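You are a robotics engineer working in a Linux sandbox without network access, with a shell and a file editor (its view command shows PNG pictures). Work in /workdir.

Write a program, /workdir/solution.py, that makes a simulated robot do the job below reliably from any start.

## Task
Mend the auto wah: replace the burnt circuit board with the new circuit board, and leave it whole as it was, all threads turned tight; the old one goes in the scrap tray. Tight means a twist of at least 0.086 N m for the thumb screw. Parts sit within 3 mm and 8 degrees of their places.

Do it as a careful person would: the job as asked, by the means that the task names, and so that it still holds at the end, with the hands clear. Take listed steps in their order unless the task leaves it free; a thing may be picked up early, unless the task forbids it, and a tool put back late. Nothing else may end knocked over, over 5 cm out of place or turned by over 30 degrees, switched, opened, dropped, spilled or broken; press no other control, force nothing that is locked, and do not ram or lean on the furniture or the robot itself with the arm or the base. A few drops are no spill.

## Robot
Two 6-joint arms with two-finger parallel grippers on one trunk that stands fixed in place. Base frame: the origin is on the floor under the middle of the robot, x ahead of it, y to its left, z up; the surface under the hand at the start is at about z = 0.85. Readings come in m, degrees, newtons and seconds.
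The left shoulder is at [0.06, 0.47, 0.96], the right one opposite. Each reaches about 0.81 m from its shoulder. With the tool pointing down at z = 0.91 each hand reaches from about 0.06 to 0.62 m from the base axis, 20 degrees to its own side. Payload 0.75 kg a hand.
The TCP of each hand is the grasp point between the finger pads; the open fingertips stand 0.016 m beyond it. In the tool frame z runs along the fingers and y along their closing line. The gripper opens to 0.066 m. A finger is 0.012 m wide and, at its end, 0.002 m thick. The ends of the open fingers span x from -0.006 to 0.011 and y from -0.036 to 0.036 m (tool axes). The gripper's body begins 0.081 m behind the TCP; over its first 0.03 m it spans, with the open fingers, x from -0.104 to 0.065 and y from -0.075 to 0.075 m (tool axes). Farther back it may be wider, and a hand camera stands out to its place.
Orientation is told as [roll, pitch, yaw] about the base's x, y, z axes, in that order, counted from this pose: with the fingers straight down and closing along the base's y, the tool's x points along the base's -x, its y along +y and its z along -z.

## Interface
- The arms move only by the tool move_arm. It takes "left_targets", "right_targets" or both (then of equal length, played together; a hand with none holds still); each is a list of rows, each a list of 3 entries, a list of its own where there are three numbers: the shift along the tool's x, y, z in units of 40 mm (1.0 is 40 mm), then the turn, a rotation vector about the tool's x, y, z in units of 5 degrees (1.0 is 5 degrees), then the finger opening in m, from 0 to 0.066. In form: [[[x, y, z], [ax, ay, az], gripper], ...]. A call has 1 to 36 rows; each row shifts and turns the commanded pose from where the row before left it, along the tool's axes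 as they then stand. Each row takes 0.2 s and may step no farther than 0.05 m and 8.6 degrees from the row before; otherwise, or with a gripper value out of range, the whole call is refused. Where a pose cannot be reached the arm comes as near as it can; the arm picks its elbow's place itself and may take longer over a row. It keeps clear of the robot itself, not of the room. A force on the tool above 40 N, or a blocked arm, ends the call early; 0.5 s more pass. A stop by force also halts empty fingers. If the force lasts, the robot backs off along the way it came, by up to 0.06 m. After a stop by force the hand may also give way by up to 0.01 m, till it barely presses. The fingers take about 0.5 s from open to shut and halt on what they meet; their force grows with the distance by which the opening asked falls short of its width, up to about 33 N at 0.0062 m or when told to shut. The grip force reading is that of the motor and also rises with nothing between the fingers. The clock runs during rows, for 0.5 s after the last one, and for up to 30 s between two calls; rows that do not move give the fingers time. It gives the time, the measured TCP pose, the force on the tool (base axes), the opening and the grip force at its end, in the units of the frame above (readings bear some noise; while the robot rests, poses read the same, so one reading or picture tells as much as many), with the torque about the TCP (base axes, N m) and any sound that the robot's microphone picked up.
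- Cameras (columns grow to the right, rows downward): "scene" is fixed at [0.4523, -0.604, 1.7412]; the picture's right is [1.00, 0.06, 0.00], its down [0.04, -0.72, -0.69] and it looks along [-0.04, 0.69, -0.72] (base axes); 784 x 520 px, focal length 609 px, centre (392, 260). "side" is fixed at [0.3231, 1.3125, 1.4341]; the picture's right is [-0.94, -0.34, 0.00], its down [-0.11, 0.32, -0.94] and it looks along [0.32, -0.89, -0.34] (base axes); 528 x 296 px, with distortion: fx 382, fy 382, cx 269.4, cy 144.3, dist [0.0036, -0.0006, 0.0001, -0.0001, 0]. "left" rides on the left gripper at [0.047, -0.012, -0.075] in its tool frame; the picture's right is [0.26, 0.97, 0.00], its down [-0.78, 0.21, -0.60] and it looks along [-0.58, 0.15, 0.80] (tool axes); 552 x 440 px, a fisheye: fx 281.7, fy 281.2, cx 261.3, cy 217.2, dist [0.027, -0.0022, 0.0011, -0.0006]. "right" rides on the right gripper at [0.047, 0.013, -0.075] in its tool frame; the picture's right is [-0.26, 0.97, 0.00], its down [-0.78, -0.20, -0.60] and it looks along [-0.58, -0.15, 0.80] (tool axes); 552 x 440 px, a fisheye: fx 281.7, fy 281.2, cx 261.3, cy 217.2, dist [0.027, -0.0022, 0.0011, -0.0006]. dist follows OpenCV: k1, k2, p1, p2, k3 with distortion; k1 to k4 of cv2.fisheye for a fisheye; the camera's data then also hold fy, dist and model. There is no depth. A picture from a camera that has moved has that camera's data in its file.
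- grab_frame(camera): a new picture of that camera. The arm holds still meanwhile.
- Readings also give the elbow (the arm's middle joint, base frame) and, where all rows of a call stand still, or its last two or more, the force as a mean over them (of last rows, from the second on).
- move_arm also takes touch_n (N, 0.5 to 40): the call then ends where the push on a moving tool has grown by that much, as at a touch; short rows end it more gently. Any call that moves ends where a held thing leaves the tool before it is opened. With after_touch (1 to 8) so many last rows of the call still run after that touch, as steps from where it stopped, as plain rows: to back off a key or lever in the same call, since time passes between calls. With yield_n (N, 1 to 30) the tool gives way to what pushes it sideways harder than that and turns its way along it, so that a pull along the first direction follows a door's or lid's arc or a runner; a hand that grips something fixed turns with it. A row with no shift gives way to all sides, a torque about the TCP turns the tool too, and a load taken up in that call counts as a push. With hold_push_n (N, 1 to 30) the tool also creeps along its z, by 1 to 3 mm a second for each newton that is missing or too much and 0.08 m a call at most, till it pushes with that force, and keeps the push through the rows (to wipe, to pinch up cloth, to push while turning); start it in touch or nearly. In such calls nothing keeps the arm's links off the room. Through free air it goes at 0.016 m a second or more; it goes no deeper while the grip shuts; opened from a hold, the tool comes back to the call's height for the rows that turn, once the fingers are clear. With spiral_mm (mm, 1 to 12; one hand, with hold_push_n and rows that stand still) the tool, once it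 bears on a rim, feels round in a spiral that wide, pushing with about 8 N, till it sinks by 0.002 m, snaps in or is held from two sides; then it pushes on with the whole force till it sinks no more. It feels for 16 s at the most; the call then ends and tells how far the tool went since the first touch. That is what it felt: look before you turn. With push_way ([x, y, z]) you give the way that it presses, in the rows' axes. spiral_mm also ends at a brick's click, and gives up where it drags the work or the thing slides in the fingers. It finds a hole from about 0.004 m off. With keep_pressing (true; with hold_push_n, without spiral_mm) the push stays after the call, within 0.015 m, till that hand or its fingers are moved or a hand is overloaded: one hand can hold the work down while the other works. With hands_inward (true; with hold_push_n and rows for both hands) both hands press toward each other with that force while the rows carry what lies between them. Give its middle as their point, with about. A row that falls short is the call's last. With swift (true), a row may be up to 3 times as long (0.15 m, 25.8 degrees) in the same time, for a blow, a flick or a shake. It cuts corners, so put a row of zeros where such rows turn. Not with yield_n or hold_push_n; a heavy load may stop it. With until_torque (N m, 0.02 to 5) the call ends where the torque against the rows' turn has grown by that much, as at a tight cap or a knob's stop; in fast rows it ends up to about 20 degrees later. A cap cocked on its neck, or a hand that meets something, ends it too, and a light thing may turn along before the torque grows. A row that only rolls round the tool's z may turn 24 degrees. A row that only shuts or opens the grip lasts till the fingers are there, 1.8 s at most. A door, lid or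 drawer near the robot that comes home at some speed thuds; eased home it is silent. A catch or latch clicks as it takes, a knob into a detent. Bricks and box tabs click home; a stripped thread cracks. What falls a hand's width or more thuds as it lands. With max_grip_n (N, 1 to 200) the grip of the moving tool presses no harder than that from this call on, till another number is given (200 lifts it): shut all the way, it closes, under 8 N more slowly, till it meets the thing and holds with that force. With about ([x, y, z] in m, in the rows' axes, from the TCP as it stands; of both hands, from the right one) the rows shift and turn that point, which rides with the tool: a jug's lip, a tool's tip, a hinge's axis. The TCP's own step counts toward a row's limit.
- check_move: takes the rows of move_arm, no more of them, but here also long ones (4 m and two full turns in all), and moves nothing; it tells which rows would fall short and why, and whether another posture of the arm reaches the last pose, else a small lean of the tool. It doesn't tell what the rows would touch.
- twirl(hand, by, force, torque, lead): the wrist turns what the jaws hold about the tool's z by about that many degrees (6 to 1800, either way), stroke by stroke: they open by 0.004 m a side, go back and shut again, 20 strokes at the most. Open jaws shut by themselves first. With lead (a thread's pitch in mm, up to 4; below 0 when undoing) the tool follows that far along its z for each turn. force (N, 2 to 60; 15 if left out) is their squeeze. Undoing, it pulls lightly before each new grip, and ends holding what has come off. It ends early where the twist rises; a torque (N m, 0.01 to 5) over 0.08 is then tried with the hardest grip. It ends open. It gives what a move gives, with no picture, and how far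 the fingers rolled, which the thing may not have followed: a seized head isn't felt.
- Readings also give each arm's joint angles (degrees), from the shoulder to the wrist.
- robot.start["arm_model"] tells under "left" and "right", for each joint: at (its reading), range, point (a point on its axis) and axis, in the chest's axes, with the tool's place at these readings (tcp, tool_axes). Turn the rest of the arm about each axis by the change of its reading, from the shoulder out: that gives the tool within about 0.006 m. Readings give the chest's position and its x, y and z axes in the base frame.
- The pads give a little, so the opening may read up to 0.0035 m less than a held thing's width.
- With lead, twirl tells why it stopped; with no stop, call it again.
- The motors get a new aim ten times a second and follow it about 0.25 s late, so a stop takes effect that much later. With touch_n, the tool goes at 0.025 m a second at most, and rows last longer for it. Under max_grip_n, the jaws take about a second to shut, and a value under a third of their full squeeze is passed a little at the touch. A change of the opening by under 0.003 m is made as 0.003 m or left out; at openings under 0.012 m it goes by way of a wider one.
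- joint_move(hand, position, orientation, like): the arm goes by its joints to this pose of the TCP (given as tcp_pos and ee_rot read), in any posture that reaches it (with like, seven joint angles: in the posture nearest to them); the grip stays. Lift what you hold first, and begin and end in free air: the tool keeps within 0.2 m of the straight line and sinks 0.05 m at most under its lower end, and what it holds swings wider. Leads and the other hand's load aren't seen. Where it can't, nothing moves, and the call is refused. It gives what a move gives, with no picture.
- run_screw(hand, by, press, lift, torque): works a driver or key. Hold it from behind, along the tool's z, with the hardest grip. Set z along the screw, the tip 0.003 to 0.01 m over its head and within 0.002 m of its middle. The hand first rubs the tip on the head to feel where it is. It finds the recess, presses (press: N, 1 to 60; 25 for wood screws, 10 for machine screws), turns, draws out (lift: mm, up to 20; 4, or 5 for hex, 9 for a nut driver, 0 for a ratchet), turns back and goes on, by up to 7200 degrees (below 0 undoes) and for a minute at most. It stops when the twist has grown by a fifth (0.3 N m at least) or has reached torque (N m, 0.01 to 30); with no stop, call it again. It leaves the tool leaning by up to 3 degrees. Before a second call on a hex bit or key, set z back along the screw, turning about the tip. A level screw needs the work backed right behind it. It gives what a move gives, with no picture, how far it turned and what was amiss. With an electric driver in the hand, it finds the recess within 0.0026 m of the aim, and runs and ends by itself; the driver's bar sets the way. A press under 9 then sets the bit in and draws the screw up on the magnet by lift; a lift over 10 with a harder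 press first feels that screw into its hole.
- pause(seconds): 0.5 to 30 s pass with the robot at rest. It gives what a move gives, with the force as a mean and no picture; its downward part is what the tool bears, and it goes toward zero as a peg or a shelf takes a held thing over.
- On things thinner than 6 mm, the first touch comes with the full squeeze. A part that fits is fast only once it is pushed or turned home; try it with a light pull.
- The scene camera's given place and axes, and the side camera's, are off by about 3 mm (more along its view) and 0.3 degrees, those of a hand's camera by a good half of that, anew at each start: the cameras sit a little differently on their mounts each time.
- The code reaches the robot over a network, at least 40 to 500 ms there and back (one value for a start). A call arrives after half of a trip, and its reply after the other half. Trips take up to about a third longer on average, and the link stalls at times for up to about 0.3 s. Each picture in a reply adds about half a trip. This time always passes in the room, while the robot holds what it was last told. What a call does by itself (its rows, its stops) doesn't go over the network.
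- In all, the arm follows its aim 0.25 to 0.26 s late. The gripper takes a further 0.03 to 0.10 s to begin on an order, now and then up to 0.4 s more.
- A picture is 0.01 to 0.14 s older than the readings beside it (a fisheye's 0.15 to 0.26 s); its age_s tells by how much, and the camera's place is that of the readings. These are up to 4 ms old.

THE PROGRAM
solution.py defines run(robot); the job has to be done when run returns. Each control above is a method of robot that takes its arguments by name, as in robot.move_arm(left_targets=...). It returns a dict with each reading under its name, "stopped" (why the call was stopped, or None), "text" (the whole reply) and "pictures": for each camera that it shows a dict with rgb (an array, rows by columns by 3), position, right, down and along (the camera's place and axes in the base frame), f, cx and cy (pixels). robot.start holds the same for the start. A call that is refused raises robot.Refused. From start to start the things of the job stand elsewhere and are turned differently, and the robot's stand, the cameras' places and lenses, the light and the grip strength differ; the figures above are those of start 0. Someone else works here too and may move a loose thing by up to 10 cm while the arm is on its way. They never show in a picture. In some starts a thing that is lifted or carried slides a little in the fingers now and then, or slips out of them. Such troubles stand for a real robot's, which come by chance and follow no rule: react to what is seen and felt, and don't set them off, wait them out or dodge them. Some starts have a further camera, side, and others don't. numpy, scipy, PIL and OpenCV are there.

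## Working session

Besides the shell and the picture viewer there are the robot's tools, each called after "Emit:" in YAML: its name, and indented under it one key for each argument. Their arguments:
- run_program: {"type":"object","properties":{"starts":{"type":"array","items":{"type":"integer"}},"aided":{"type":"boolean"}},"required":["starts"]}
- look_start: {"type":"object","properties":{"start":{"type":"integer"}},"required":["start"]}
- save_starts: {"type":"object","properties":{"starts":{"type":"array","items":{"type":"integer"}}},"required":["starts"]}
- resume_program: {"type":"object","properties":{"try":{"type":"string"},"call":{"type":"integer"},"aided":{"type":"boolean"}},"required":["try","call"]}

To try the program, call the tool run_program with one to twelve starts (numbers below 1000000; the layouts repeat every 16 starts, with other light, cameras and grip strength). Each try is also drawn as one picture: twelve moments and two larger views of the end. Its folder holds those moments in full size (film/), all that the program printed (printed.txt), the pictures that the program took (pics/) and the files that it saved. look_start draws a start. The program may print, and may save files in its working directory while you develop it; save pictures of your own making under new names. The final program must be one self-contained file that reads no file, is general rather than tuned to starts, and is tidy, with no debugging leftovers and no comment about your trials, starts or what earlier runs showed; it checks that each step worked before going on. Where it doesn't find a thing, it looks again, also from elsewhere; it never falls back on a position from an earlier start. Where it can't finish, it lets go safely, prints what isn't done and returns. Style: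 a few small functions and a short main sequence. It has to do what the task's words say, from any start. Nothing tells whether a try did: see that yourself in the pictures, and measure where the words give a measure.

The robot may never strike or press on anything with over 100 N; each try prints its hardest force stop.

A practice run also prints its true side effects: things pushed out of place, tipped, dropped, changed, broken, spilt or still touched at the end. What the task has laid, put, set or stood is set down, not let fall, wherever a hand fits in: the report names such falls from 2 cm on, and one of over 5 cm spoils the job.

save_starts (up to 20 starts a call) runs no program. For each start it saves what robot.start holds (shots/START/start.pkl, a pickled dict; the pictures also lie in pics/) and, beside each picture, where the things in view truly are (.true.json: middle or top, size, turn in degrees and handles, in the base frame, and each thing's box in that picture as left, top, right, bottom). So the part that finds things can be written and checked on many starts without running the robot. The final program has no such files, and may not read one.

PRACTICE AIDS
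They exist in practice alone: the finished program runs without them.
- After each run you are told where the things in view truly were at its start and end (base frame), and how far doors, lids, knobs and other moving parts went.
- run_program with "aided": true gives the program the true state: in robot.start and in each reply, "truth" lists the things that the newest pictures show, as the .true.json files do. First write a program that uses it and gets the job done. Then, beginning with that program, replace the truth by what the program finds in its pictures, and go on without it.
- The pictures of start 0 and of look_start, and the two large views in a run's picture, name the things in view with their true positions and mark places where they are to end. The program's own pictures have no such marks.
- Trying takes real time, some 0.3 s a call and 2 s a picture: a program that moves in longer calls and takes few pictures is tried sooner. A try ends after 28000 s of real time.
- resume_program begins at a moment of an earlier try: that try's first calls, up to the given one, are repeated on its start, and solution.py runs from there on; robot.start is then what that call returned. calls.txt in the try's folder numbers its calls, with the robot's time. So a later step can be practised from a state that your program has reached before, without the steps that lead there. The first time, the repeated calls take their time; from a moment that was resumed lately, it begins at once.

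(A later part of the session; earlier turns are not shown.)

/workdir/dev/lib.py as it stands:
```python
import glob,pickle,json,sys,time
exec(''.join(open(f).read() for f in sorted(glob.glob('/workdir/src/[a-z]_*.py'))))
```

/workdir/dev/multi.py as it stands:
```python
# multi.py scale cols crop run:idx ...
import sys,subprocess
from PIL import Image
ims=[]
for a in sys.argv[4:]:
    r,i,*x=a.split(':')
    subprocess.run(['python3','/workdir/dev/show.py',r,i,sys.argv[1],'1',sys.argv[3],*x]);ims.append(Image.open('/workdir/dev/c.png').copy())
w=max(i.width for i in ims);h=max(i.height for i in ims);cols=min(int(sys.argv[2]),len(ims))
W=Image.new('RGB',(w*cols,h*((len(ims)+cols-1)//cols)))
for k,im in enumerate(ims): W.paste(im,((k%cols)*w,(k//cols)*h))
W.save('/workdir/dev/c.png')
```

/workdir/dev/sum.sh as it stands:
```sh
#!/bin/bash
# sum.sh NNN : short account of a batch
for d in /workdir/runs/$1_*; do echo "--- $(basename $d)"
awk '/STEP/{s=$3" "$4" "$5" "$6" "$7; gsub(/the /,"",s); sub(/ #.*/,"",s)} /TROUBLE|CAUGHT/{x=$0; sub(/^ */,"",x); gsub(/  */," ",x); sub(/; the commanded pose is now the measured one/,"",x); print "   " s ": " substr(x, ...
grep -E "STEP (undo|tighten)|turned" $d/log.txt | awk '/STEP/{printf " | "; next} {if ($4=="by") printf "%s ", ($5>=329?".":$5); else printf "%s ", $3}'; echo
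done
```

```bash
cd /workdir; bash dev/sum.sh 030; grep -n "STEP put the first screw back" -A120 runs/030_start63/log.txt | cut -c1-250 | head -130
```

```text
--- 030_start60
   put burnt board in: CAUGHT burnt board [0. 0.] [ 1. 0.1 12.1 0. -0.1 -0.2]
 | -0.1 0.9 1.3 1.9 2.5 3.2 3.8 4.0  | -0.9 -0.8 0.4 1.0 1.6 2.3 2.6 2.7 2.4  | . . . . . . 211 20 22  | . . . . . . 141 60 20 5 
--- 030_start61
   put first screw in: CAUGHT thumb screw [0. 0.] [ 0.2 -1.4 12.5 -0.7 -0.5 -0.2]
   take off back plate: !!! TROUBLE the right hand was stopped: stopped in row 9 (right hand): the held thing left the tool #373 t=484
 | -0.2 0.2 1.1 1.8 2.2 3.2 3.8 4.3  | -0.8 -0.2 0.5 1.1 1.9 2.4 3.1 3.0 4.4  | . . . 88 . . . 143 8 7  | . . . . . . 222 4 7 
--- 030_start62
 | 0.1 1.1 1.6 2.8 3.5 3.9 4.4 4.3  | -1.1 0.3 -0.6 0.0 0.2 2.2 2.7 2.3 3.3  | . . . . . . 214 40 5 11  | . . . . . . 110 101 8 7 
--- 030_start63
   fit new board: !!! TROUBLE the left hand was stopped: stopped in row 1 (left hand): the held thing left the tool #509 t=743
   put second screw back: CAUGHT thumb screw [0. 0.] [ 0.6 -0.4 9.7 0.1 -0.8 0.2]
   put second screw back: !!! TROUBLE the left hand was stopped: stopped in row 2 (left hand): the held thing left the tool #1000 t=1339
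   put second screw back: !!! TROUBLE the case was not where it had been #1013 t=1355
   put second screw back: !!! TROUBLE the case was not where it had been #1020 t=1364
   put second screw back: !!! TROUBLE the case was not where it had been #1027 t=1372
 | -0.5 -0.0 0.8 1.5 2.1 2.8 3.5 3.2  | -0.9 -0.5 -0.2 1.0 1.5 2.2 2.7 3.4 3.9 
--- 030_start64
 | -0.3 0.4 1.1 1.7 2.3 2.9 3.5 3.4  | -0.5 -0.4 0.5 1.1 1.2 1.7 2.3 2.9 2.1 2.5  | . . . . . . 79 124 23 7  | . . . . . . 73 99 37 7 8 
--- 030_start65
 | -0.3 0.6 1.1 1.8 2.5 3.2 4.1 4.3  | -1.0 -0.1 0.4 1.1 1.7 2.6 2.8 3.0 3.6  | . . . . . . 218 19 4  | . . . . . . 222 7 8 
--- 030_start66
 | -0.3 0.3 1.1 1.7 2.2 3.0 3.6 3.6  | -0.6 0.0 -0.0 1.4 1.6 2.4 3.2 4.1 4.3  | . . . . . . 210 21 5  | . . . . . . 225 6 9 
--- 030_start67
 | -0.4 0.3 1.1 1.4 2.2 2.9 3.5 3.8  | -1.2 -0.6 -0.3 -0.1 0.8 2.2 2.7 3.1 2.8  | . . . . . . 216 5 25  | . . . . . . 227 5 6 
--- 030_start68
 | 0.2 0.4 1.4 2.0 2.8 3.2 3.8 4.5  | -0.2 0.4 0.5 0.8 1.4 2.0 2.6 2.6 3.2 3.1  | . . . . . . 217 17 17  | . . . . . . 88 133 4 7 
--- 030_start69
   fit new board: CAUGHT new board [0. 0.] [0.9 1.3 7.5 0.9 0. 0. ]
 | -0.3 0.6 1.5 2.0 2.5 3.1 3.7 4.5  | -0.6 0.2 0.6 1.3 2.1 2.7 3.0 3.5  | . . . . . . 210 5 5  | 108 . . . . . . 107 8 5 
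--- 030_start70
 | -0.1 0.3 1.1 1.8 2.3 2.9 3.5 4.2  | -0.6 -0.2 0.6 1.3 1.9 2.3 2.9 2.7 2.8  | . . . . . . 81 133 4 5  | . . . . . . 204 4 7 
--- 030_start71
 | -0.2 0.4 1.1 1.7 2.4 3.1 3.8 3.3  | -0.1 0.6 0.9 1.5 1.9 2.5 3.2 3.0 3.9  | . . . . . . 231 6 5  | . . . . . . 218 6 7 
415:=== STEP put the first screw back #710 t=1004
416-   PLAN thumb screw left yaw 0 lean 0 to back plate [0.    0.051 0.007] 0 cost 0.00
417-   miss [ 0.6 -0.5  0.6  0.   0.   0. ] bias [ 1.9 -1.4 -1.5  0.6  0.5  0.1] 
418-   LOOK 97 #714 left [ 1.4 -0.8  0.8  1.5  0.4 -3.1] screw 1.00 [0.2, 22.2, -1.0] [0.0, 0.0, 0.0] | rack 0.00 [-74.5, -0.8, -41.5] [0.0, 0.0, 0.3] | plate 0.88 [0.0, 0.0, 0.0] [0.0, 0.0, 0.0]
419-   miss [-0.9  1.  -2.5  0.   0.1  0.3] bias [ 1.6 -1.  -2.7  0.6  0.5  0.1] 
420-   miss [ 0.1 -0.3 -1.2  0.2  0.2 -0.1] bias [ 1.7 -1.1 -3.1  0.7  0.5  0.1] 
421-   LOOK 98 #718 left [ 0.9 -0.6  0.1  1.5  0.3 -3.2] screw 0.97 [0.1, 22.2, -1.0] [0.0, 0.0, 0.0] | rack 0.00 [-74.9, -0.9, -41.5] [0.0, 0.0, 0.3] | plate 0.92 [0.0, 0.0, 0.0] [0.0, 0.0, 0.0]
422-   glide 0.4,-0.8,-9.5/0.0 0.3,-0.4,-6.4/-0.5 -0.5,0.3,-4.3/0.1 -0.6,0.2,-1.5/0.3 -0.3,0.0,0.3/0.0 rot [ 0.3  0.4 -0.1]
423-   LOOK 99 #724 left [ 0.6 -0.7 -0.   1.5  0.1 -3.4] screw 0.94 [0.1, 22.2, -1.0] [0.0, 0.0, 0.0] | rack 0.00 [-74.9, -0.8, -41.5] [0.0, 0.0, 0.4] | plate 0.99 [0.0, 0.0, 0.0] [0.0, 0.0, 0.0]
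424-   glide -0.1,-0.1,-11.3/0.0 -0.2,0.3,-9.5/1.2 0.1,-0.2,-6.7/1.4 0.4,-0.2,-2.6/0.3 0.1,-0.1,-0.2/0.3 rot [0.2 0.6 0.1]
425-#729 gripped left t=1027.4 tool [0.3352 0.0883 0.8848] [-1.8, -0.6, 3.6] F [2.3, -2.5, 6.7] T [0.23, 0.24, -0.01] gap 0.0144 32.7 
426-   miss [ 0.8 -0.9  1.2 -0.2 -0.1 -0. ] bias [ 2.  -1.4 -2.7  0.7  0.5  0.1] 
427-   miss [ 0.  -0.2  0.6  0.   0.   0. ] bias [ 2.  -1.5 -2.5  0.7  0.5  0.1] 
428-   miss [0.2 0.  0.3 0.  0.  0. ] bias [ 2.  -1.5 -2.4  0.7  0.5  0.1] 
429-   SHOT 100 #735 left
430-   load screw 1.00 [-1.8, 0.1, -19.3] [0.3, 0.6, 0.1] [1.0]
431-   miss [ 0.1 -0.2 -1.6  0.4  0.6 -0. ] bias [ 2.1 -1.6 -3.   0.9  0.8  0.1] 
432-   load screw 1.00 [-1.7, 0.1, -19.3] [0.3, 0.6, 0.1] [1.0]
433-   LOOK 101 #738 left [ 0.7 -1.   0.4  1.5  0.1 -3.3] plate 0.99 [0.0, 0.0, 0.0] [0.0, 0.0, 0.0]
434-   glide 0.3,-0.1,-12.4/0.0 -0.2,-0.0,-10.1/0.7 0.1,-0.1,-6.9/0.5 -0.3,0.1,-4.5/1.1 -0.7,0.6,-1.3/0.9 0.3,-0.3,2.1/-1.2 rot [0.2 0.3 0. ]
435-   load screw 0.88 [-1.8, 0.1, -19.2] [0.3, 0.6, 0.1] [0.88]
436-   LOOK 102 #745 left [ 0.4 -0.9  0.2  1.5  0.2 -3.3] plate 0.99 [0.0, 0.0, 0.0] [0.0, 0.0, 0.0]
437-   glide 0.7,-0.6,-6.4/0.0 0.2,-0.0,-5.5/1.6 -0.2,0.1,-3.0/2.1 -0.3,0.3,0.7/1.4 rot [ 0.3  0.5 -0. ]
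438-   glide! -0.3,0.3,-4.8/0.0 0.6,-0.6,-1.2/-1.3 0.6,-0.8,-0.1/-1.6 rot [ 0.1  0.3 -0. ]
439-   glide! 0.0,0.0,-20.0/0.0 -0.2,0.6,-18.4/1.1 -0.3,0.7,-15.1/0.5 -0.5,0.7,-15.0/3.1 -0.5,0.7,-15.0/5.8 rot [0.3 0.3 0. ]
440-   load screw 0.93 [-1.8, 0.0, -19.2] [0.3, 0.6, 0.1] [0.93]
441-   LOOK 103 #756 left [ 0.6 -0.9  0.5  1.5  0.2 -3.3] plate 1.00 [0.0, 0.0, 0.0] [0.0, 0.0, 0.0]
442-   DOWN at [ 0.1  0.1 -0.1 -0.4 -0.5  0. ] True
443-   miss [ 0.6 -0.8  1.5 -0.3 -0.3 -0. ] bias [ 2.3 -1.8 -2.5  0.8  0.6  0.1] 
444-   miss [ 0.2 -0.3  0.8  0.1  0.1  0. ] bias [ 2.3 -1.9 -2.2  0.8  0.7  0.1] 
445-   LOOK 104 #761 left [ 0.8 -0.9  0.6  1.5  0.3 -3.3] screw 0.97 [-0.1, 51.2, 7.5] [0.0, 0.0, 0.0] | plate 0.96 [0.0, 0.0, 0.0] [0.0, 0.0, 0.0]
446-   TRUE thumb screw [0.409, 0.121, 0.914] 35.0 0 [0.903, 0.925]
447-   TRUE thumb screw [0.335, 0.047, 0.865] -9.0 0 [0.854, 0.876]
448-   TRUE wah pedal case [0.409, 0.07, 0.883] -90.0 0 [0.858, 0.908]
449-=== STEP put the second screw back #762 t=1067
450-   PLAN thumb screw left yaw 0 lean 12 to back plate [ 0.    -0.051  0.007] 0 cost 1.22
451-   LOOK 105 #765 left [ 1.9 -0.3  1.   1.8 -0.  -3.1] screw 1.00 [0.2, -22.5, -1.0] [0.0, 0.0, 0.0] | rack 1.00 [-74.4, -0.3, -41.5] [0.0, 0.0, 0.6] | plate 0.88 [0.0, 0.0, 0.0] [0.0, 0.0, 0.0]
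452-   miss [ 0.5 -0.2 -0.9 -0.   0.   0.1] bias [ 2.5 -2.  -2.5  0.8  0.7  0.1] 
453-   miss [ 0.1 -0.2 -2.3  0.2 -0.1  0.1] bias [ 2.5 -2.1 -3.5  0.9  0.6  0.2] 
454-   LOOK 106 #769 left [ 1.1 -0.6  0.2  1.9 -0.1 -3. ] screw 0.97 [0.2, -22.4, -1.0] [0.0, 0.0, 0.0] | rack 1.00 [-74.8, -0.7, -41.5] [0.0, 0.0, 0.7] | plate 0.86 [0.0, 0.0, 0.0] [0.0, 0.0, 0.0]
455-   glide -1.2,-0.9,-10.7/0.0 -1.0,-0.8,-8.8/1.0 0.1,0.3,-4.6/-0.2 0.2,0.3,-2.2/0.4 0.2,0.1,0.4/-0.0 rot [-0.   0.5  0.1]
456-   LOOK 107 #775 left [ 1.  -1.   0.5  2.  -0.1 -2.9] screw 0.94 [0.3, -22.4, -1.0] [0.0, 0.0, 0.0] | rack 1.00 [-74.9, -0.9, -41.5] [0.0, 0.0, 0.8] | plate 0.91 [0.0, 0.0, 0.0] [0.0, 0.0, 0.0]
457-   glide 0.4,0.2,-11.3/0.0 0.2,0.9,-9.7/1.4 0.7,-0.4,-6.6/1.3 0.6,0.1,-3.4/0.8 0.2,0.8,-0.5/0.8 rot [-0.   0.5  0.4]
458-#780 gripped left t=1089.1 tool [0.3325 0.043  0.8861] [-2.0, -12.4, 4.1] F [0.8, -4.1, 7.9] T [0.18, 0.19, 0.05] gap 0.0146 32.8 
459-   miss [ 0.5 -0.4  1.8 -0.3 -0.2 -0.2] bias [ 2.6 -2.1 -2.8  0.8  0.5  0.1] 
460-   miss [-0.2  0.1  1.6 -0.1  0.1 -0. ] bias [ 2.5 -2.1 -2.1  0.7  0.6  0.1] 
461-   miss [-0.   0.2  1.   0.1  0.   0. ] bias [ 2.5 -2.1 -1.8  0.8  0.6  0.1] 
462-   SHOT 108 #786 left
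463-   load screw 1.00 [-2.9, 0.2, -20.4] [0.0, 12.6, 0.0] [1.0]
464-   miss [-0.3 -0.7 -1.  -0.1  0.3 -0.3] bias [ 2.5 -2.3 -2.2  0.7  0.6 -0. ] 
465-   load screw 1.00 [-2.8, 0.2, -20.4] [0.0, 12.6, 0.0] [1.0]
466-   LOOK 109 #789 left [ 1.4 -0.9 -0.   2.  -0.1 -2.9] plate 0.97 [0.0, 0.0, 0.0] [0.0, 0.0, 0.0]
467-   glide -0.5,-1.6,-9.5/0.0 -1.8,-0.1,-6.9/-0.0 -1.6,-0.1,-2.0/-1.8 0.1,-0.4,2.2/-4.0 rot [-0.5  0.2  0.1]
468-   load screw 1.00 [-2.8, 0.2, -20.4] [0.0, 12.6, 0.0] [1.0]
469-   LOOK 110 #794 left [ 1.6 -1.  -0.1  2.  -0.1 -2.8] plate 0.98 [0.0, 0.0, 0.0] [0.0, 0.0, 0.0]
470-   glide 0.2,-0.2,-6.6/0.0 0.1,0.1,-4.4/0.8 -0.4,0.7,-2.6/2.0 0.7,-0.5,3.5/-1.5 rot [-0.6  0.1  0.1]
471-   glide! 0.7,-0.5,-2.0/0.0 0.6,-0.3,-1.9/1.5 0.2,-0.1,-2.1/3.3 -0.3,0.7,-1.1/4.4 -0.3,0.5,0.9/3.5 rot [-0.3  0.3  0.2]
472-   glide! 0.0,0.0,-20.0/0.0 -0.4,-0.2,-17.0/-0.3 -0.5,-0.2,-15.8/1.2 -0.5,-0.2,-15.7/3.8 -0.7,-0.1,-15.7/6.5 rot [ 0.3  0.5 -0.1]
473-   load screw 0.80 [-3.0, 0.1, -20.4] [0.0, 12.6, 0.0] [0.8, 0.8]
474-   LOOK 111 #807 left [ 1.6 -0.6 -0.   2.  -0.1 -2.6] plate 0.99 [0.0, 0.0, 0.0] [0.0, 0.0, 0.0]
475-   DOWN at [ 0.7 -0.  -0.7  0.  -0.7  0.3] True
476-   miss [-0.4 -0.1 -4.  -0.1 -0.  -0. ] bias [ 2.4 -2.3 -4.5  0.7  0.6 -0. ] 
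477-   miss [-0.  -0.1  1.2  0.2  0.1 -0.3] bias [ 2.4 -2.3 -4.1  0.8  0.6 -0.1] 
478-   LOOK 112 #812 left [ 1.4 -1.   0.3  1.9 -0.1 -2.6] screw 0.88 [-1.2, -51.4, 9.6] [0.0, 0.0, 0.0] | plate 0.96 [0.0, 0.0, 0.0] [0.0, 0.0, 0.0]
479-   TRUE thumb screw [0.409, 0.121, 0.914] 35.0 0 [0.903, 0.925]
480-   TRUE thumb screw [0.409, 0.019, 0.914] -10.0 0 [0.903, 0.925]
481-   TRUE wah pedal case [0.409, 0.07, 0.883] -90.0 0 [0.858, 0.908]
482-   PLAN thumb screw left yaw 0 lean 12 to back plate [ 0.    -0.051  0.007] 0 cost 1.49
483-   LOOK 113 #816 left [ 1.7 -0.8  0.3  1.9  0.  -2.6] screw 0.91 [-1.2, -51.4, 9.6] [0.0, 0.0, 0.0] | plate 0.98 [0.0, 0.0, 0.0] [0.0, 0.0, 0.0]
484-   miss [ 0.5 -0.2 -0.4  0.  -0.2 -0.2] bias [ 2.5 -2.4 -4.2  0.8  0.6 -0.1] 
485-   miss [ 0.3 -0.6  2.4 -0.3 -0.3 -0.1] bias [ 2.6 -2.6 -3.1  0.7  0.5 -0.2] 
486-   LOOK 114 #820 left [ 1.5 -0.7 -0.1  1.9  0.  -2.6] screw 0.88 [-1.2, -51.4, 9.3] [0.0, 0.0, 0.0] | plate 0.94 [0.0, 0.0, 0.0] [0.0, 0.0, 0.0]
487-   glide 0.5,-0.9,-6.8/0.0 -0.1,-0.0,-6.8/2.5 -0.9,0.5,-5.2/3.9 -0.2,-0.4,1.0/0.7 rot [-0.1  0.  -0.1]
488-   LOOK 115 #825 left [ 1.8 -0.7  0.1  1.9  0.1 -2.6] screw 0.88 [-1.2, -51.4, 9.2] [0.0, 0.0, 0.0] | plate 0.96 [0.0, 0.0, 0.0] [0.0, 0.0, 0.0]
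489-   glide -0.4,-0.5,-11.3/0.0 -0.4,-0.6,-8.7/0.3 -0.0,0.7,-8.1/2.6 0.3,-0.5,-2.8/0.3 -0.0,0.4,-3.0/3.0 0.2,0.2,0.8/2.2 rot [ 0.1  0.1 -0.1]
490-#831 gripped left t=1148.8 tool [0.4058 0.0154 0.9368] [-1.9, -12.2, 3.0] F [7.1, -9.6, -0.1] T [0.04, 0.19, 0.03] gap 0.0144 32.9 
491-   miss [ 0.7  0.6  0.7  0.1 -0.1  0. ] bias [ 2.8 -2.4 -2.9  0.7  0.5 -0.2] 
492-   miss [-0.9  0.6 -6.   0.6  0.4  0. ] bias [ 2.5 -2.2 -7.3  1.   0.7 -0.2] 
493-   SHOT 116 #836 left
494-   load screw 1.00 [-2.4, -0.3, -19.9] [-0.0, 12.2, -0.1] [1.0]
495-   miss [-0.5 -1.   2.8 -0.3  0.4 -0.2] bias [ 2.4 -2.6 -5.9  0.9  0.7 -0.2] 
496-   load screw 0.93 [-2.5, -0.3, -19.9] [-0.0, 12.2, -0.1] [0.93]
497-   LOOK 117 #839 left [ 1.4 -1.4  0.2  1.9 -0.  -2.7] plate 0.93 [0.0, 0.0, 0.0] [0.0, 0.0, 0.0]
498-   glide -0.1,-0.5,-8.0/0.0 -0.7,0.3,-7.9/2.7 -0.4,-0.0,-2.7/0.5 -0.1,-0.3,0.4/0.1 rot [-0.4  0.5 -0.1]
499-   load screw 0.93 [-2.5, -0.4, -19.8] [-0.0, 12.2, -0.1] [0.93]
500-   LOOK 118 #844 left [ 1.3 -1.4  0.1  1.9  0.  -2.8] plate 0.98 [0.0, 0.0, 0.0] [0.0, 0.0, 0.0]
501-   glide 0.1,-0.2,-8.4/0.0 0.2,0.0,-5.7/0.3 0.6,-0.3,-1.4/-1.0 0.3,0.1,-1.5/0.2 0.2,0.1,-0.1/0.3 rot [-0.3  0.5  0.1]
502-   glide! 0.2,0.1,-5.6/0.0 0.6,0.6,-3.4/0.0 0.4,1.0,-3.2/2.0 1.1,0.2,1.8/-0.8 rot [-0.4  0.5  0.3]
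503-   glide! 0.0,0.0,-20.0/0.0 0.2,0.1,-19.0/1.7 -0.0,0.3,-18.9/4.3 -0.2,0.4,-18.9/7.0 rot [0.3 0.3 0.1]
504-   load screw 0.86 [-2.6, -0.4, -19.9] [-0.0, 12.2, -0.1] [0.86]
505-   LOOK 119 #856 left [ 0.7 -0.5 -0.2  2.  -0.  -3. ] plate 0.92 [0.0, 0.0, 0.0] [0.0, 0.0, 0.0]
506-   DOWN at [-1.5  0.1  1.2  0.2 -0.9 -0.7] True
507-   miss [-0.1  0.3 -1.5  0.   0.   0. ] bias [ 2.4 -2.5 -6.5  0.9  0.7 -0.2] 
508-   miss [ 0.6 -0.7  4.3 -0.1 -0.   0.4] bias [ 2.6 -2.7 -3.9  0.9  0.7 -0.1] 
509-   LOOK 120 #861 left [ 0.7 -0.9  0.1  2.  -0.1 -3. ] screw 1.00 [-2.0, -51.1, 9.6] [0.0, 0.0, 0.0] | plate 0.98 [0.0, 0.0, 0.0] [0.0, 0.0, 0.0]
510-   TRUE thumb screw [0.409, 0.121, 0.914] 35.0 0 [0.903, 0.925]
511-   TRUE thumb screw [0.41, 0.019, 0.914] -11.0 0 [0.903, 0.925]
512-   TRUE wah pedal case [0.41, 0.07, 0.883] -90.0 0 [0.858, 0.908]
513-   PLAN thumb screw left yaw 0 lean 12 to back plate [ 0.    -0.051  0.007] 0 cost 1.51
514-   miss [-0.   0.1  1.6  0.   0.  -0.2] bias [ 2.6 -2.7 -3.3  0.9  0.7 -0.1] 
515-   LOOK 121 #866 left [ 0.7 -0.5  0.2  1.9 -0.  -3.1] screw 1.00 [-2.0, -51.1, 9.6] [0.0, 0.0, 0.0] | plate 0.97 [0.0, 0.0, 0.0] [0.0, 0.0, 0.0]
516-   miss [ 1.   0.3 -2.   0.1 -0.1  0.3] bias [ 2.9 -2.6 -4.1  1.   0.7 -0. ] 
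517-   miss [-1.  -0.6 -2.6 -0.2  0.3 -0.1] bias [ 2.6 -2.8 -5.3  0.9  0.7 -0. ] 
518-   LOOK 122 #870 left [ 0.4 -0.6 -0.1  1.9 -0.  -3.1] screw 1.00 [-2.0, -51.1, 9.5] [0.0, 0.0, 0.0] | plate 0.96 [0.0, 0.0, 0.0] [0.0, 0.0, 0.0]
519-   glide -1.0,-0.4,-11.8/0.0 -0.6,-0.3,-8.9/0.1 0.4,-0.0,-4.6/-1.2 0.8,-0.6,-1.1/-1.8 0.6,-0.1,-1.3/-1.0 0.5,-0.0,-1.4/0.2 -0.0,1.0,-1.6/1.6 -0.1,0.9,1.3/0.3 rot [0.1 0.4 0.1]
520-   LOOK 123 #879 left [ 0.8 -0.9  0.   1.9  0.  -3.1] screw 0.91 [-2.0, -51.1, 9.3] [0.0, 0.0, 0.0] | plate 0.92 [0.0, 0.0, 0.0] [0.0, 0.0, 0.0]
521-   glide -0.2,0.6,-10.1/0.0 -0.4,0.4,-6.5/-0.6 0.1,-0.1,-2.7/-1.4 0.1,0.3,-0.8/-0.6 rot [-0.2  0.2  0.1]
522-#883 gripped left t=1206.2 tool [0.4051 0.0154 0.9383] [-1.8, -12.3, 3.3] F [9.5, -14.3, 1.6] T [0.14, 0.23, 0.07] gap 0.0144 33.2 
523-   miss [ 0.2  0.6 -3.1  0.3 -0.1 -0. ] bias [ 2.6 -2.7 -6.8  1.   0.7 -0.1] 
524-   miss [ 0.2 -0.3  2.   0.1 -0.   0.2] bias [ 2.7 -2.7 -6.   1.   0.7  0. ] 
525-   SHOT 124 #888 left
526-   load screw 1.00 [-3.1, -0.6, -21.4] [-0.1, 12.3, 0.1] [1.0]
527-   miss [ 0.4  0.7  1.4 -0.2  0.2  0.3] bias [ 2.8 -2.5 -5.5  1.   0.7  0.1] 
528-   load screw 1.00 [-3.1, -0.6, -21.4] [-0.1, 12.3, 0.1] [1.0]
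529-   LOOK 125 #891 left [ 0.2 -0.5 -0.2  1.9 -0.  -2.9] plate 0.96 [0.0, 0.0, 0.0] [0.0, 0.0, 0.0]
530-   glide 0.9,0.1,-9.1/0.0 0.5,0.1,-5.2/-1.1 0.5,-1.1,-1.2/-2.2 0.5,-0.9,0.7/-3.4 rot [-1.1 -0.1 -0.2]
531-   load screw 0.87 [-3.2, -0.7, -21.4] [-0.1, 12.3, 0.1] [0.87]
532-   LOOK 126 #896 left [ 0.6 -0.8 -0.   1.9 -0.  -2.9] plate 0.98 [0.0, 0.0, 0.0] [0.0, 0.0, 0.0]
533-   glide 0.2,-0.5,-8.2/0.0 -0.5,0.7,-7.3/1.8 -0.9,0.9,-3.1/0.6 -0.7,0.6,0.3/0.2 rot [-1.   0.1 -0.2]
534-   glide! -0.7,0.6,-5.2/0.0 -0.8,0.6,-5.2/2.2 -0.7,0.5,-5.2/4.4 -0.6,0.4,-5.2/6.6 rot [-0.1  0.8 -0.2]
535-   CAUGHT thumb screw [0. 0.] [ 0.6 -0.4  9.7  0.1 -0.8  0.2]
```

```bash
cd /workdir; sed -n 535,600p runs/030_start63/log.txt | cut -c1-250; cat dev/show.py | head -5
```

```text
   CAUGHT thumb screw [0. 0.] [ 0.6 -0.4  9.7  0.1 -0.8  0.2]
   TRUE thumb screw [0.41, 0.121, 0.914] 35.0 0 [0.903, 0.925]
   TRUE thumb screw [0.413, 0.019, 0.922] -11.0 4 [0.91, 0.933]
   TRUE wah pedal case [0.41, 0.07, 0.883] -90.0 0 [0.858, 0.908]
   miss [ 0.7 -0.3 -5.9  0.3  0.  -0.3] bias [ 3.1 -2.6 -9.   1.2  0.7 -0. ] 
   miss [ 0.1  0.2  3.6 -0.6  0.4 -0.1] bias [ 3.1 -2.6 -7.   1.1  0.6 -0. ] 
   load screw 0.93 [-3.1, -0.6, -21.4] [-0.1, 12.3, 0.1] [0.93]
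   LOOK 127 #907 left [ 0.3 -0.2  0.2  2.  -0.  -3. ] plate 0.98 [0.0, 0.0, 0.0] [0.0, 0.0, 0.0]
   glide 0.3,-0.2,-6.6/0.0 0.1,-0.2,-4.6/0.8 0.1,0.1,-1.4/0.6 -0.2,0.4,0.0/0.6 rot [-0.6  0.4  0.2]
   load screw 0.87 [-3.2, -0.7, -21.3] [-0.1, 12.3, 0.1] [0.87]
   LOOK 128 #912 left [ 0.4 -0.6  0.1  2.  -0.  -3. ] plate 0.98 [0.0, 0.0, 0.0] [0.0, 0.0, 0.0]
   glide -0.1,0.7,-8.4/0.0 0.2,-0.0,-2.8/-2.6 0.2,-0.0,-0.3/-2.3 rot [-0.9  0.3  0.4]
   glide! 0.2,-0.0,-5.8/0.0 0.2,0.2,-4.7/1.2 0.1,0.5,-3.8/2.4 -0.2,0.9,-3.6/4.4 0.0,0.3,-0.9/3.9 1.5,0.1,2.2/1.7 rot [-0.7  0.6  0.1]
   glide! 0.0,0.0,-20.0/0.0 -0.2,0.2,-19.6/2.3 -0.2,0.2,-19.5/4.9 -0.2,0.3,-19.5/7.6 rot [0.6 0.4 0.1]
   load screw 0.93 [-3.2, -0.4, -21.4] [-0.1, 12.3, 0.1] [0.93]
   LOOK 129 #924 left [ 0.4 -0.9  0.2  1.9  0.1 -2.4] plate 0.97 [0.0, 0.0, 0.0] [0.0, 0.0, 0.0]
   DOWN at [-1.2 -0.4  1.8  0.1 -1.1  0.5] True
   miss [-0.7  0.  -1.2  0.1  0.2 -0.2] bias [ 2.9 -2.6 -7.4  1.1  0.7 -0.1] 
   miss [ 0.8 -0.5  1.8 -0.3 -0.2  0.1] bias [ 3.1 -2.7 -6.7  1.   0.6 -0.1] 
   LOOK 130 #929 left [ 0.7 -1.   0.   2.   0.1 -2.3] screw 0.88 [-1.2, -51.4, 9.6] [0.0, 0.0, 0.0] | plate 0.97 [0.0, 0.0, 0.0] [0.0, 0.0, 0.0]
   TRUE thumb screw [0.411, 0.121, 0.914] 35.0 0 [0.903, 0.925]
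   TRUE thumb screw [0.411, 0.019, 0.914] -11.0 0 [0.903, 0.925]
   TRUE wah pedal case [0.411, 0.07, 0.883] -90.0 0 [0.858, 0.908]
   PLAN thumb screw left yaw 0 lean 12 to back plate [ 0.    -0.051  0.007] 0 cost 1.46
   LOOK 131 #933 left [ 0.8 -1.   0.   1.9  0.1 -2.2] screw 0.97 [-1.2, -51.4, 9.4] [0.0, 0.0, 0.0] | plate 0.97 [0.0, 0.0, 0.0] [0.0, 0.0, 0.0]
   miss [ 0.  -0.2  1.3 -0.1 -0.2  0.2] bias [ 3.1 -2.7 -6.3  1.   0.6 -0. ] 
   miss [-0.1 -0.4  5.2 -0.5 -0.3  0.2] bias [ 3.  -2.8 -2.7  0.7  0.5  0.1] 
   LOOK 132 #937 left [ 0.5 -1.   0.1  1.8  0.1 -2.3] screw 0.94 [-1.2, -51.4, 9.3] [0.0, 0.0, 0.0] | plate 0.96 [0.0, 0.0, 0.0] [0.0, 0.0, 0.0]
   glide 0.3,-0.4,-5.4/0.0 -0.2,0.3,-5.5/2.9 0.0,0.0,-1.9/2.3 0.6,-0.5,1.2/1.1 rot [-0.2 -0.2  0. ]
   LOOK 133 #942 left [ 0.6 -1.1  0.2  1.8  0.1 -2.3] screw 0.81 [-1.2, -51.4, 9.2] [0.0, 0.0, 0.0] | plate 0.94 [0.0, 0.0, 0.0] [0.0, 0.0, 0.0]
   glide 0.5,-0.4,-11.2/0.0 -0.3,0.8,-11.5/3.0 0.5,-0.1,-6.0/0.5 0.1,0.2,-4.5/1.8 0.1,0.5,-2.6/2.9 -0.0,0.9,-1.2/4.1 0.4,-0.1,2.1/2.0 rot [ 0.1 -0.1  0.1]
#949 gripped left t=1279.5 tool [0.4051 0.0158 0.9346] [-1.9, -12.0, 2.6] F [7.1, -9.3, -0.2] T [-0.08, 0.1, -0.01] gap 0.0144 32.8 
   miss [ 0.5  0.5 -3.2 -0.   0.  -0.1] bias [ 3.2 -2.6 -4.4  0.7  0.5  0. ] 
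   miss [ 0.1 -0.5 -0.   0.2  0.1 -0.1] bias [ 3.2 -2.8 -4.4  0.7  0.6  0. ] 
   SHOT 134 #954 left
   load screw 1.00 [-1.4, -0.4, -18.0] [0.1, 11.9, 0.1] [1.0]
   miss [-0.8 -0.1 -1.  -0.1  0.6 -0.2] bias [ 3.  -2.8 -4.7  0.8  0.6 -0.1] 
   load screw 0.93 [-1.4, -0.4, -17.9] [0.1, 11.9, 0.1] [0.93]
   LOOK 135 #957 left [ 1.2 -0.7 -0.2  1.9  0.  -2.2] plate 0.93 [0.0, 0.0, 0.0] [0.0, 0.0, 0.0]
   glide -1.3,-0.7,-11.3/0.0 -1.4,-0.7,-9.2/0.9 -1.0,-0.3,-4.7/-0.6 -0.3,-0.2,-1.3/-0.9 0.6,-0.1,0.9/-1.8 rot [-0.5  0.5  0.2]
   load screw 0.93 [-1.5, -0.4, -17.9] [0.1, 11.9, 0.1] [0.93]
   LOOK 136 #963 left [ 1.1 -0.9 -0.2  1.9  0.  -2.2] plate 0.97 [0.0, 0.0, 0.0] [0.0, 0.0, 0.0]
   glide 0.9,0.1,-7.8/0.0 0.3,1.2,-6.8/1.8 0.6,1.3,-1.7/-0.3 0.6,1.0,-0.1/-0.2 rot [-0.6  0.6  0.4]
   glide! 0.6,1.0,-5.6/0.0 1.2,0.0,1.3/-4.6 rot [-0.7  0.5  0.1]
   glide! 0.0,0.0,-20.0/0.0 0.0,0.1,-19.9/2.6 -0.1,0.3,-18.4/3.8 -0.3,0.5,-18.1/6.2 rot [0.1 0.2 0. ]
   load screw 0.71 [-1.7, -0.4, -17.8] [0.1, 11.9, 0.1] [0.71, 0.71]
   LOOK 137 #972 left [ 0.7 -0.8  0.   2.   0.  -2.3] plate 0.98 [0.0, 0.0, 0.0] [0.0, 0.0, 0.0]
   DOWN at [-1.5 -0.4  1.6  0.5 -0.7 -0.3] True
   miss [-0.9  0.7 -5.1  0.2  0.2  0.1] bias [ 2.7 -2.7 -8.2  0.8  0.7 -0.1] 
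   miss [ 0.5  0.1  2.9  0.1 -0.   0.1] bias [ 2.9 -2.6 -6.7  0.9  0.7 -0. ] 
   LOOK 138 #977 left [ 0.9 -1.   0.3  1.9  0.  -2.3] screw 0.88 [-1.7, -51.4, 9.9] [0.0, 0.0, 0.0] | plate 0.96 [0.0, 0.0, 0.0] [0.0, 0.0, 0.0]
   TRUE thumb screw [0.41, 0.121, 0.914] 35.0 0 [0.903, 0.925]
   TRUE thumb screw [0.41, 0.019, 0.914] -12.0 0 [0.903, 0.925]
   TRUE wah pedal case [0.41, 0.07, 0.883] -90.0 0 [0.858, 0.908]
   PLAN thumb screw left yaw 0 lean 12 to back plate [ 0.    -0.051  0.007] 0 cost 1.47
   LOOK 139 #981 left [ 1.  -1.   0.3  1.8  0.1 -2.3] screw 0.91 [-1.7, -51.4, 9.6] [0.0, 0.0, 0.0] | plate 0.96 [0.0, 0.0, 0.0] [0.0, 0.0, 0.0]
   miss [ 1.3 -0.5  2.6  0.  -0.   0.1] bias [ 3.4 -2.8 -5.6  0.9  0.7  0. ] 
   miss [ 0.1  0.8  0.1 -0.1 -0.1  0.4] bias [ 3.4 -2.5 -5.5  0.9  0.6  0.2] 
   LOOK 140 #985 left [ 0.9 -0.7  0.   1.8  0.1 -2.3] screw 0.91 [-1.7, -51.4, 9.6] [0.0, 0.0, 0.0] | plate 0.98 [0.0, 0.0, 0.0] [0.0, 0.0, 0.0]
   glide -0.9,-0.3,-7.9/0.0 -0.5,-1.1,-5.4/0.5 -0.9,-0.2,-3.0/0.9 -0.0,-0.2,1.0/-0.1 rot [-0.4  0.  -0.1]
   LOOK 141 #990 left [ 0.9 -0.9  0.2  1.9  0.1 -2.4] screw 0.88 [-1.7, -51.4, 9.4] [0.0, 0.0, 0.0] | plate 0.95 [0.0, 0.0, 0.0] [0.0, 0.0, 0.0]
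   glide 0.3,-0.0,-10.6/0.0 0.1,0.3,-8.0/0.3 -0.0,0.6,-6.1/1.4 0.7,0.1,-1.7/0.0 0.8,0.1,-1.5/1.3 0.2,0.8,-1.1/2.2 0.2,0.7,1.1/1.1 rot [-0.4  0.1  0.2]
#997 gripped left t=1333.0 tool [0.4051 0.0148 0.9362] [-1.4, -12.2, 2.5] F [-3.1, 3.8, 2.8] T [-0.26, -0.14, 0.01] gap 0.0144 32.9 
   miss [-0.5 -0.6 -2.2  0.1 -0.3 -0.6] bias [ 3.2 -2.7 -6.5  0.9  0.5 -0.1] 
   miss [ 0.9  1.1  0.   0.2 -0.3  0.1] bias [ 3.5 -2.3 -6.5  1.   0.4 -0.1] 
#1000 send left t=1338.6 tool [0.4058 0.0147 0.9748] [-1.4, -12.0, 2.5] F [-0.4, 1.0, 0.8] T [0.11, 0.25, 0.05] gap 0.0 25.7 stopped in row 2 (left hand): the held thing left the tool; the commanded pose is now the measured one
# show.py run idx,idx,.. [scale] [cols] [crop]
import sys,pickle,glob,cv2,numpy as np
from PIL import Image, ImageDraw
d=glob.glob('/workdir/runs/%s*'%sys.argv[1])[0]
idx=[]
```

```bash
cd /workdir; for f in runs/02[6-8]*/log.txt runs/030*/log.txt; do awk -v f=$f '/STEP/{s=$5" "$6" "$7} /DOWN at/{d=1} /LOOK/{if(d&&s~/screw back/){ if (match($0,/screw [0-9.]+ \[[^]]*\]/)) printf "%s  ", substr($0,RSTART+6,RLENGTH-6)}; d=0} END{print substr(f,6,11)}' $f; done | sed 's/, / /g'
```

```text
1.00 [-0.8 50.4 7.6]  0.91 [-1.5 -51.6 9.2]  026_start16
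0.97 [-0.4 50.8 7.3]  0.84 [-1.0 -51.4 8.9]  026_start17
1.00 [-0.2 50.4 7.9]  0.94 [-0.7 -51.7 9.5]  0.94 [-1.2 -51.3 9.0]  026_start18
0.97 [-0.3 51.3 7.0]  0.97 [-1.0 -50.3 8.5]  026_start21
0.97 [-0.5 51.2 7.4]  0.94 [-1.1 -50.8 7.9]  026_start22
1.00 [-0.1 50.8 7.9]  0.88 [-1.3 -51.4 9.1]  026_start25
1.00 [-0.5 50.8 8.0]  0.97 [-0.8 -50.8 8.1]  026_start26
0.97 [-0.8 50.8 7.3]  0.84 [-1.4 -51.4 9.1]  026_start27
1.00 [-0.3 50.5 7.1]  0.84 [-0.9 -51.8 9.0]  026_start28
1.00 [-0.5 50.9 7.8]  0.91 [-1.8 -51.4 9.7]  0.94 [-2.1 -51.1 9.7]  0.88 [-2.0 -51.5 9.7]  0.88 [-2.0 -51.0 9.5]  0.88 [-2.1 -51.3 9.4]  0.88 [-1.7 -51.4 9.4]  0.91 [-2.0 -51.6 9.7]  0.94 [-1.9 -51.1 9.3]  026_start31
1.00 [-0.6 50.9 7.5]  0.84 [-1.2 -51.4 9.2]  027_start35
0.97 [-0.9 51.3 7.7]  0.97 [-1.2 -50.9 8.7]  027_start36
0.97 [-0.5 50.5 7.6]  0.94 [-1.2 -51.1 8.7]  027_start37
1.00 [-0.6 51.2 7.6]  0.75 [-1.2 -50.6 8.2]  027_start38
1.00 [-0.6 50.4 7.5]  0.84 [-1.0 -51.7 8.7]  027_start39
0.97 [-0.3 50.7 8.0]  0.91 [-0.9 -50.9 8.6]  027_start40
1.00 [-0.6 50.9 8.3]  1.00 [-1.1 -51.3 8.4]  027_start41
1.00 [-0.2 50.5 7.4]  1.00 [-1.2 -51.1 8.1]  027_start42
0.97 [-0.2 50.3 8.1]  0.97 [-0.3 -51.6 8.3]  027_start43
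027_start45
0.97 [-0.6 50.9 7.3]  0.84 [-1.3 -51.3 9.5]  0.84 [-1.5 -51.7 9.4]  027_start46
1.00 [-1.1 50.2 7.9]  0.84 [-2.3 -51.9 9.5]  0.88 [-1.9 -51.8 8.8]  027_start47
1.00 [-1.4 51.1 8.6]  0.97 [-0.8 -50.5 7.4]  028_start45
1.00 [-0.5 50.3 7.8]  0.97 [-0.9 -51.8 8.9]  030_start60
1.00 [-1.2 50.8 8.8]  0.91 [-0.7 -50.9 7.7]  030_start61
0.94 [-1.4 50.6 8.7]  0.97 [-1.7 -51.5 9.3]  030_start62
0.97 [-0.1 51.2 7.5]  0.88 [-1.2 -51.4 9.6]  1.00 [-2.0 -51.1 9.6]  0.88 [-1.2 -51.4 9.6]  0.88 [-1.7 -51.4 9.9]  030_start63
1.00 [-0.8 50.7 7.6]  0.94 [-1.3 -51.5 9.9]  0.94 [-1.2 -51.4 8.9]  030_start64
0.97 [-0.8 51.3 7.8]  0.91 [-1.2 -51.0 8.8]  030_start65
1.00 [-0.9 51.4 7.8]  0.91 [-1.3 -50.9 8.9]  030_start66
1.00 [-0.3 50.9 8.2]  0.84 [-0.4 -51.3 8.9]  030_start67
1.00 [-0.4 50.8 7.6]  0.81 [-1.0 -51.4 9.2]  030_start68
1.00 [-0.8 51.4 7.4]  0.97 [-1.4 -50.2 8.4]  030_start69
1.00 [-0.8 50.9 7.9]  0.72 [-0.6 -51.0 6.9]  030_start70
1.00 [-0.2 50.7 7.6]  0.91 [-1.1 -51.5 9.1]  030_start71
```

```bash
cd /workdir; cat dev/show.py | sed -n 5,40p; cat dev/rep.py | head -50; python3 dev/multi.py 5 3 200,110,340,230 030_start63:104 030_start63:112 030_start63:115 030_start63:120 030_start63:138 030_start63:141
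```

```text
idx=[]
for x in sys.argv[2].split(','):
    a=x.split('-');idx+=list(range(int(a[0]),int(a[-1])+1))
sc=float(sys.argv[3]) if len(sys.argv)>3 else 1
cols=int(sys.argv[4]) if len(sys.argv)>4 else 3
crop=tuple(int(x) for x in sys.argv[5].split(',')) if len(sys.argv)>5 and sys.argv[5]!='-' else None
ims=[]
for i in idx:
    s=pickle.load(open(f'{d}/shot{i:03d}.pkl','rb'))
    im=Image.fromarray(cv2.imdecode(s['pic']['rgb'],1))
    if crop: im=im.crop(crop)
    im=im.resize((int(im.width*sc),int(im.height*sc)),Image.BICUBIC);D=ImageDraw.Draw(im)
    if len(sys.argv)<7:
      for uv,ok,c in s.get('fit',[]):
        for p,o,k in zip((uv+.5-(crop[:2] if crop else 0))*sc,ok,c):
            D.ellipse([p[0]-1,p[1]-1,p[0]+1,p[1]+1],fill=(0,255,0) if o and k else (255,0,0) if o else (255,0,255))
    D.text((3,3),f"{i} {s['cam']} {s['tag']}",fill=(255,0,255))
    ims.append(im)
w=max(i.width for i in ims);h=max(i.height for i in ims)
cols=min(cols,len(ims))
W=Image.new('RGB',(w*cols,h*((len(ims)+cols-1)//cols)))
for k,im in enumerate(ims): W.paste(im,((k%cols)*w,(k//cols)*h))
W.save('/workdir/dev/c.png')
exec(open('/workdir/dev/lib.py').read())
DBG['quiet']=True
from PIL import Image, ImageDraw
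class FakeRobot:
    def __init__(s,run): s.start=pickle.load(open(f'/workdir/runs/{run}/start.pkl','rb'))
_B={}
def get_bench(run):
    if run not in _B: _B[run]=FakeRobot(run)
    r=_B[run]
    if not hasattr(r,'hands'): r.hands=Bench(r).hands
    global Hand
    H=Hand; it=iter(r.hands); Hand=lambda *a: next(it)
    try: b=Bench(r)
    finally: Hand=H
    return b
def load(run,i):
    b=get_bench(run); s=pickle.load(open(f'/workdir/runs/{run}/shot{i:03d}.pkl','rb'))
    _restore(b,s['state']); h=b.hands[s['cam']=='right']
    p=Picture({**s['pic'],'rgb':cv2.imdecode(s['pic']['rgb'],1)}); p.hidden=finger_mask(p,h.mount,h.gap)
    return b,h,p,{b.things[k]:v for k,v in s['spreads']},s
def nshots(run): return len(glob.glob(f'/workdir/runs/{run}/shot*.pkl'))
def draw(p,sc=1,crop=None,text='',extra=()):
    im=Image.fromarray(p.data['rgb'])
    if crop: im=im.crop(crop)
    im=im.resize((int(im.width*sc),int(im.height*sc)),Image.BICUBIC);D=ImageDraw.Draw(im)
    o0=np.array(crop[:2] if crop else (0,0))
    for uv,ok,c in getattr(p,'fit',[]):
        for q,o,k in zip((uv+.5-o0)*sc,ok,c): D.ellipse([q[0]-1,q[1]-1,q[0]+1,q[1]+1],fill=(0,255,0) if o and k else (255,0,0) if o else (255,0,255))
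    for q in extra:
        q=(q+.5-o0)*sc; D.ellipse([q[0]-1,q[1]-1,q[0]+1,q[1]+1],fill=(0,255,255))
    D.text((3,3),text,fill=(255,0,255)); return im
def sheet(ims,cols=3,name='/workdir/dev/c.png'):
    w=max(i.width for i in ims);h=max(i.height for i in ims);cols=min(cols,len(ims))
    W=Image.new('RGB',(w*cols,h*((len(ims)+cols-1)//cols)))
    for k,im in enumerate(ims): W.paste(im,((k%cols)*w,(k//cols)*h))
    W.save(name)
```

```bash
cd /workdir; python3 dev/multi.py 4 3 190,60,330,200 030_start63:104 030_start63:112 030_start63:115 030_start63:120 030_start63:138 030_start63:141
```

```text
(no output)
```

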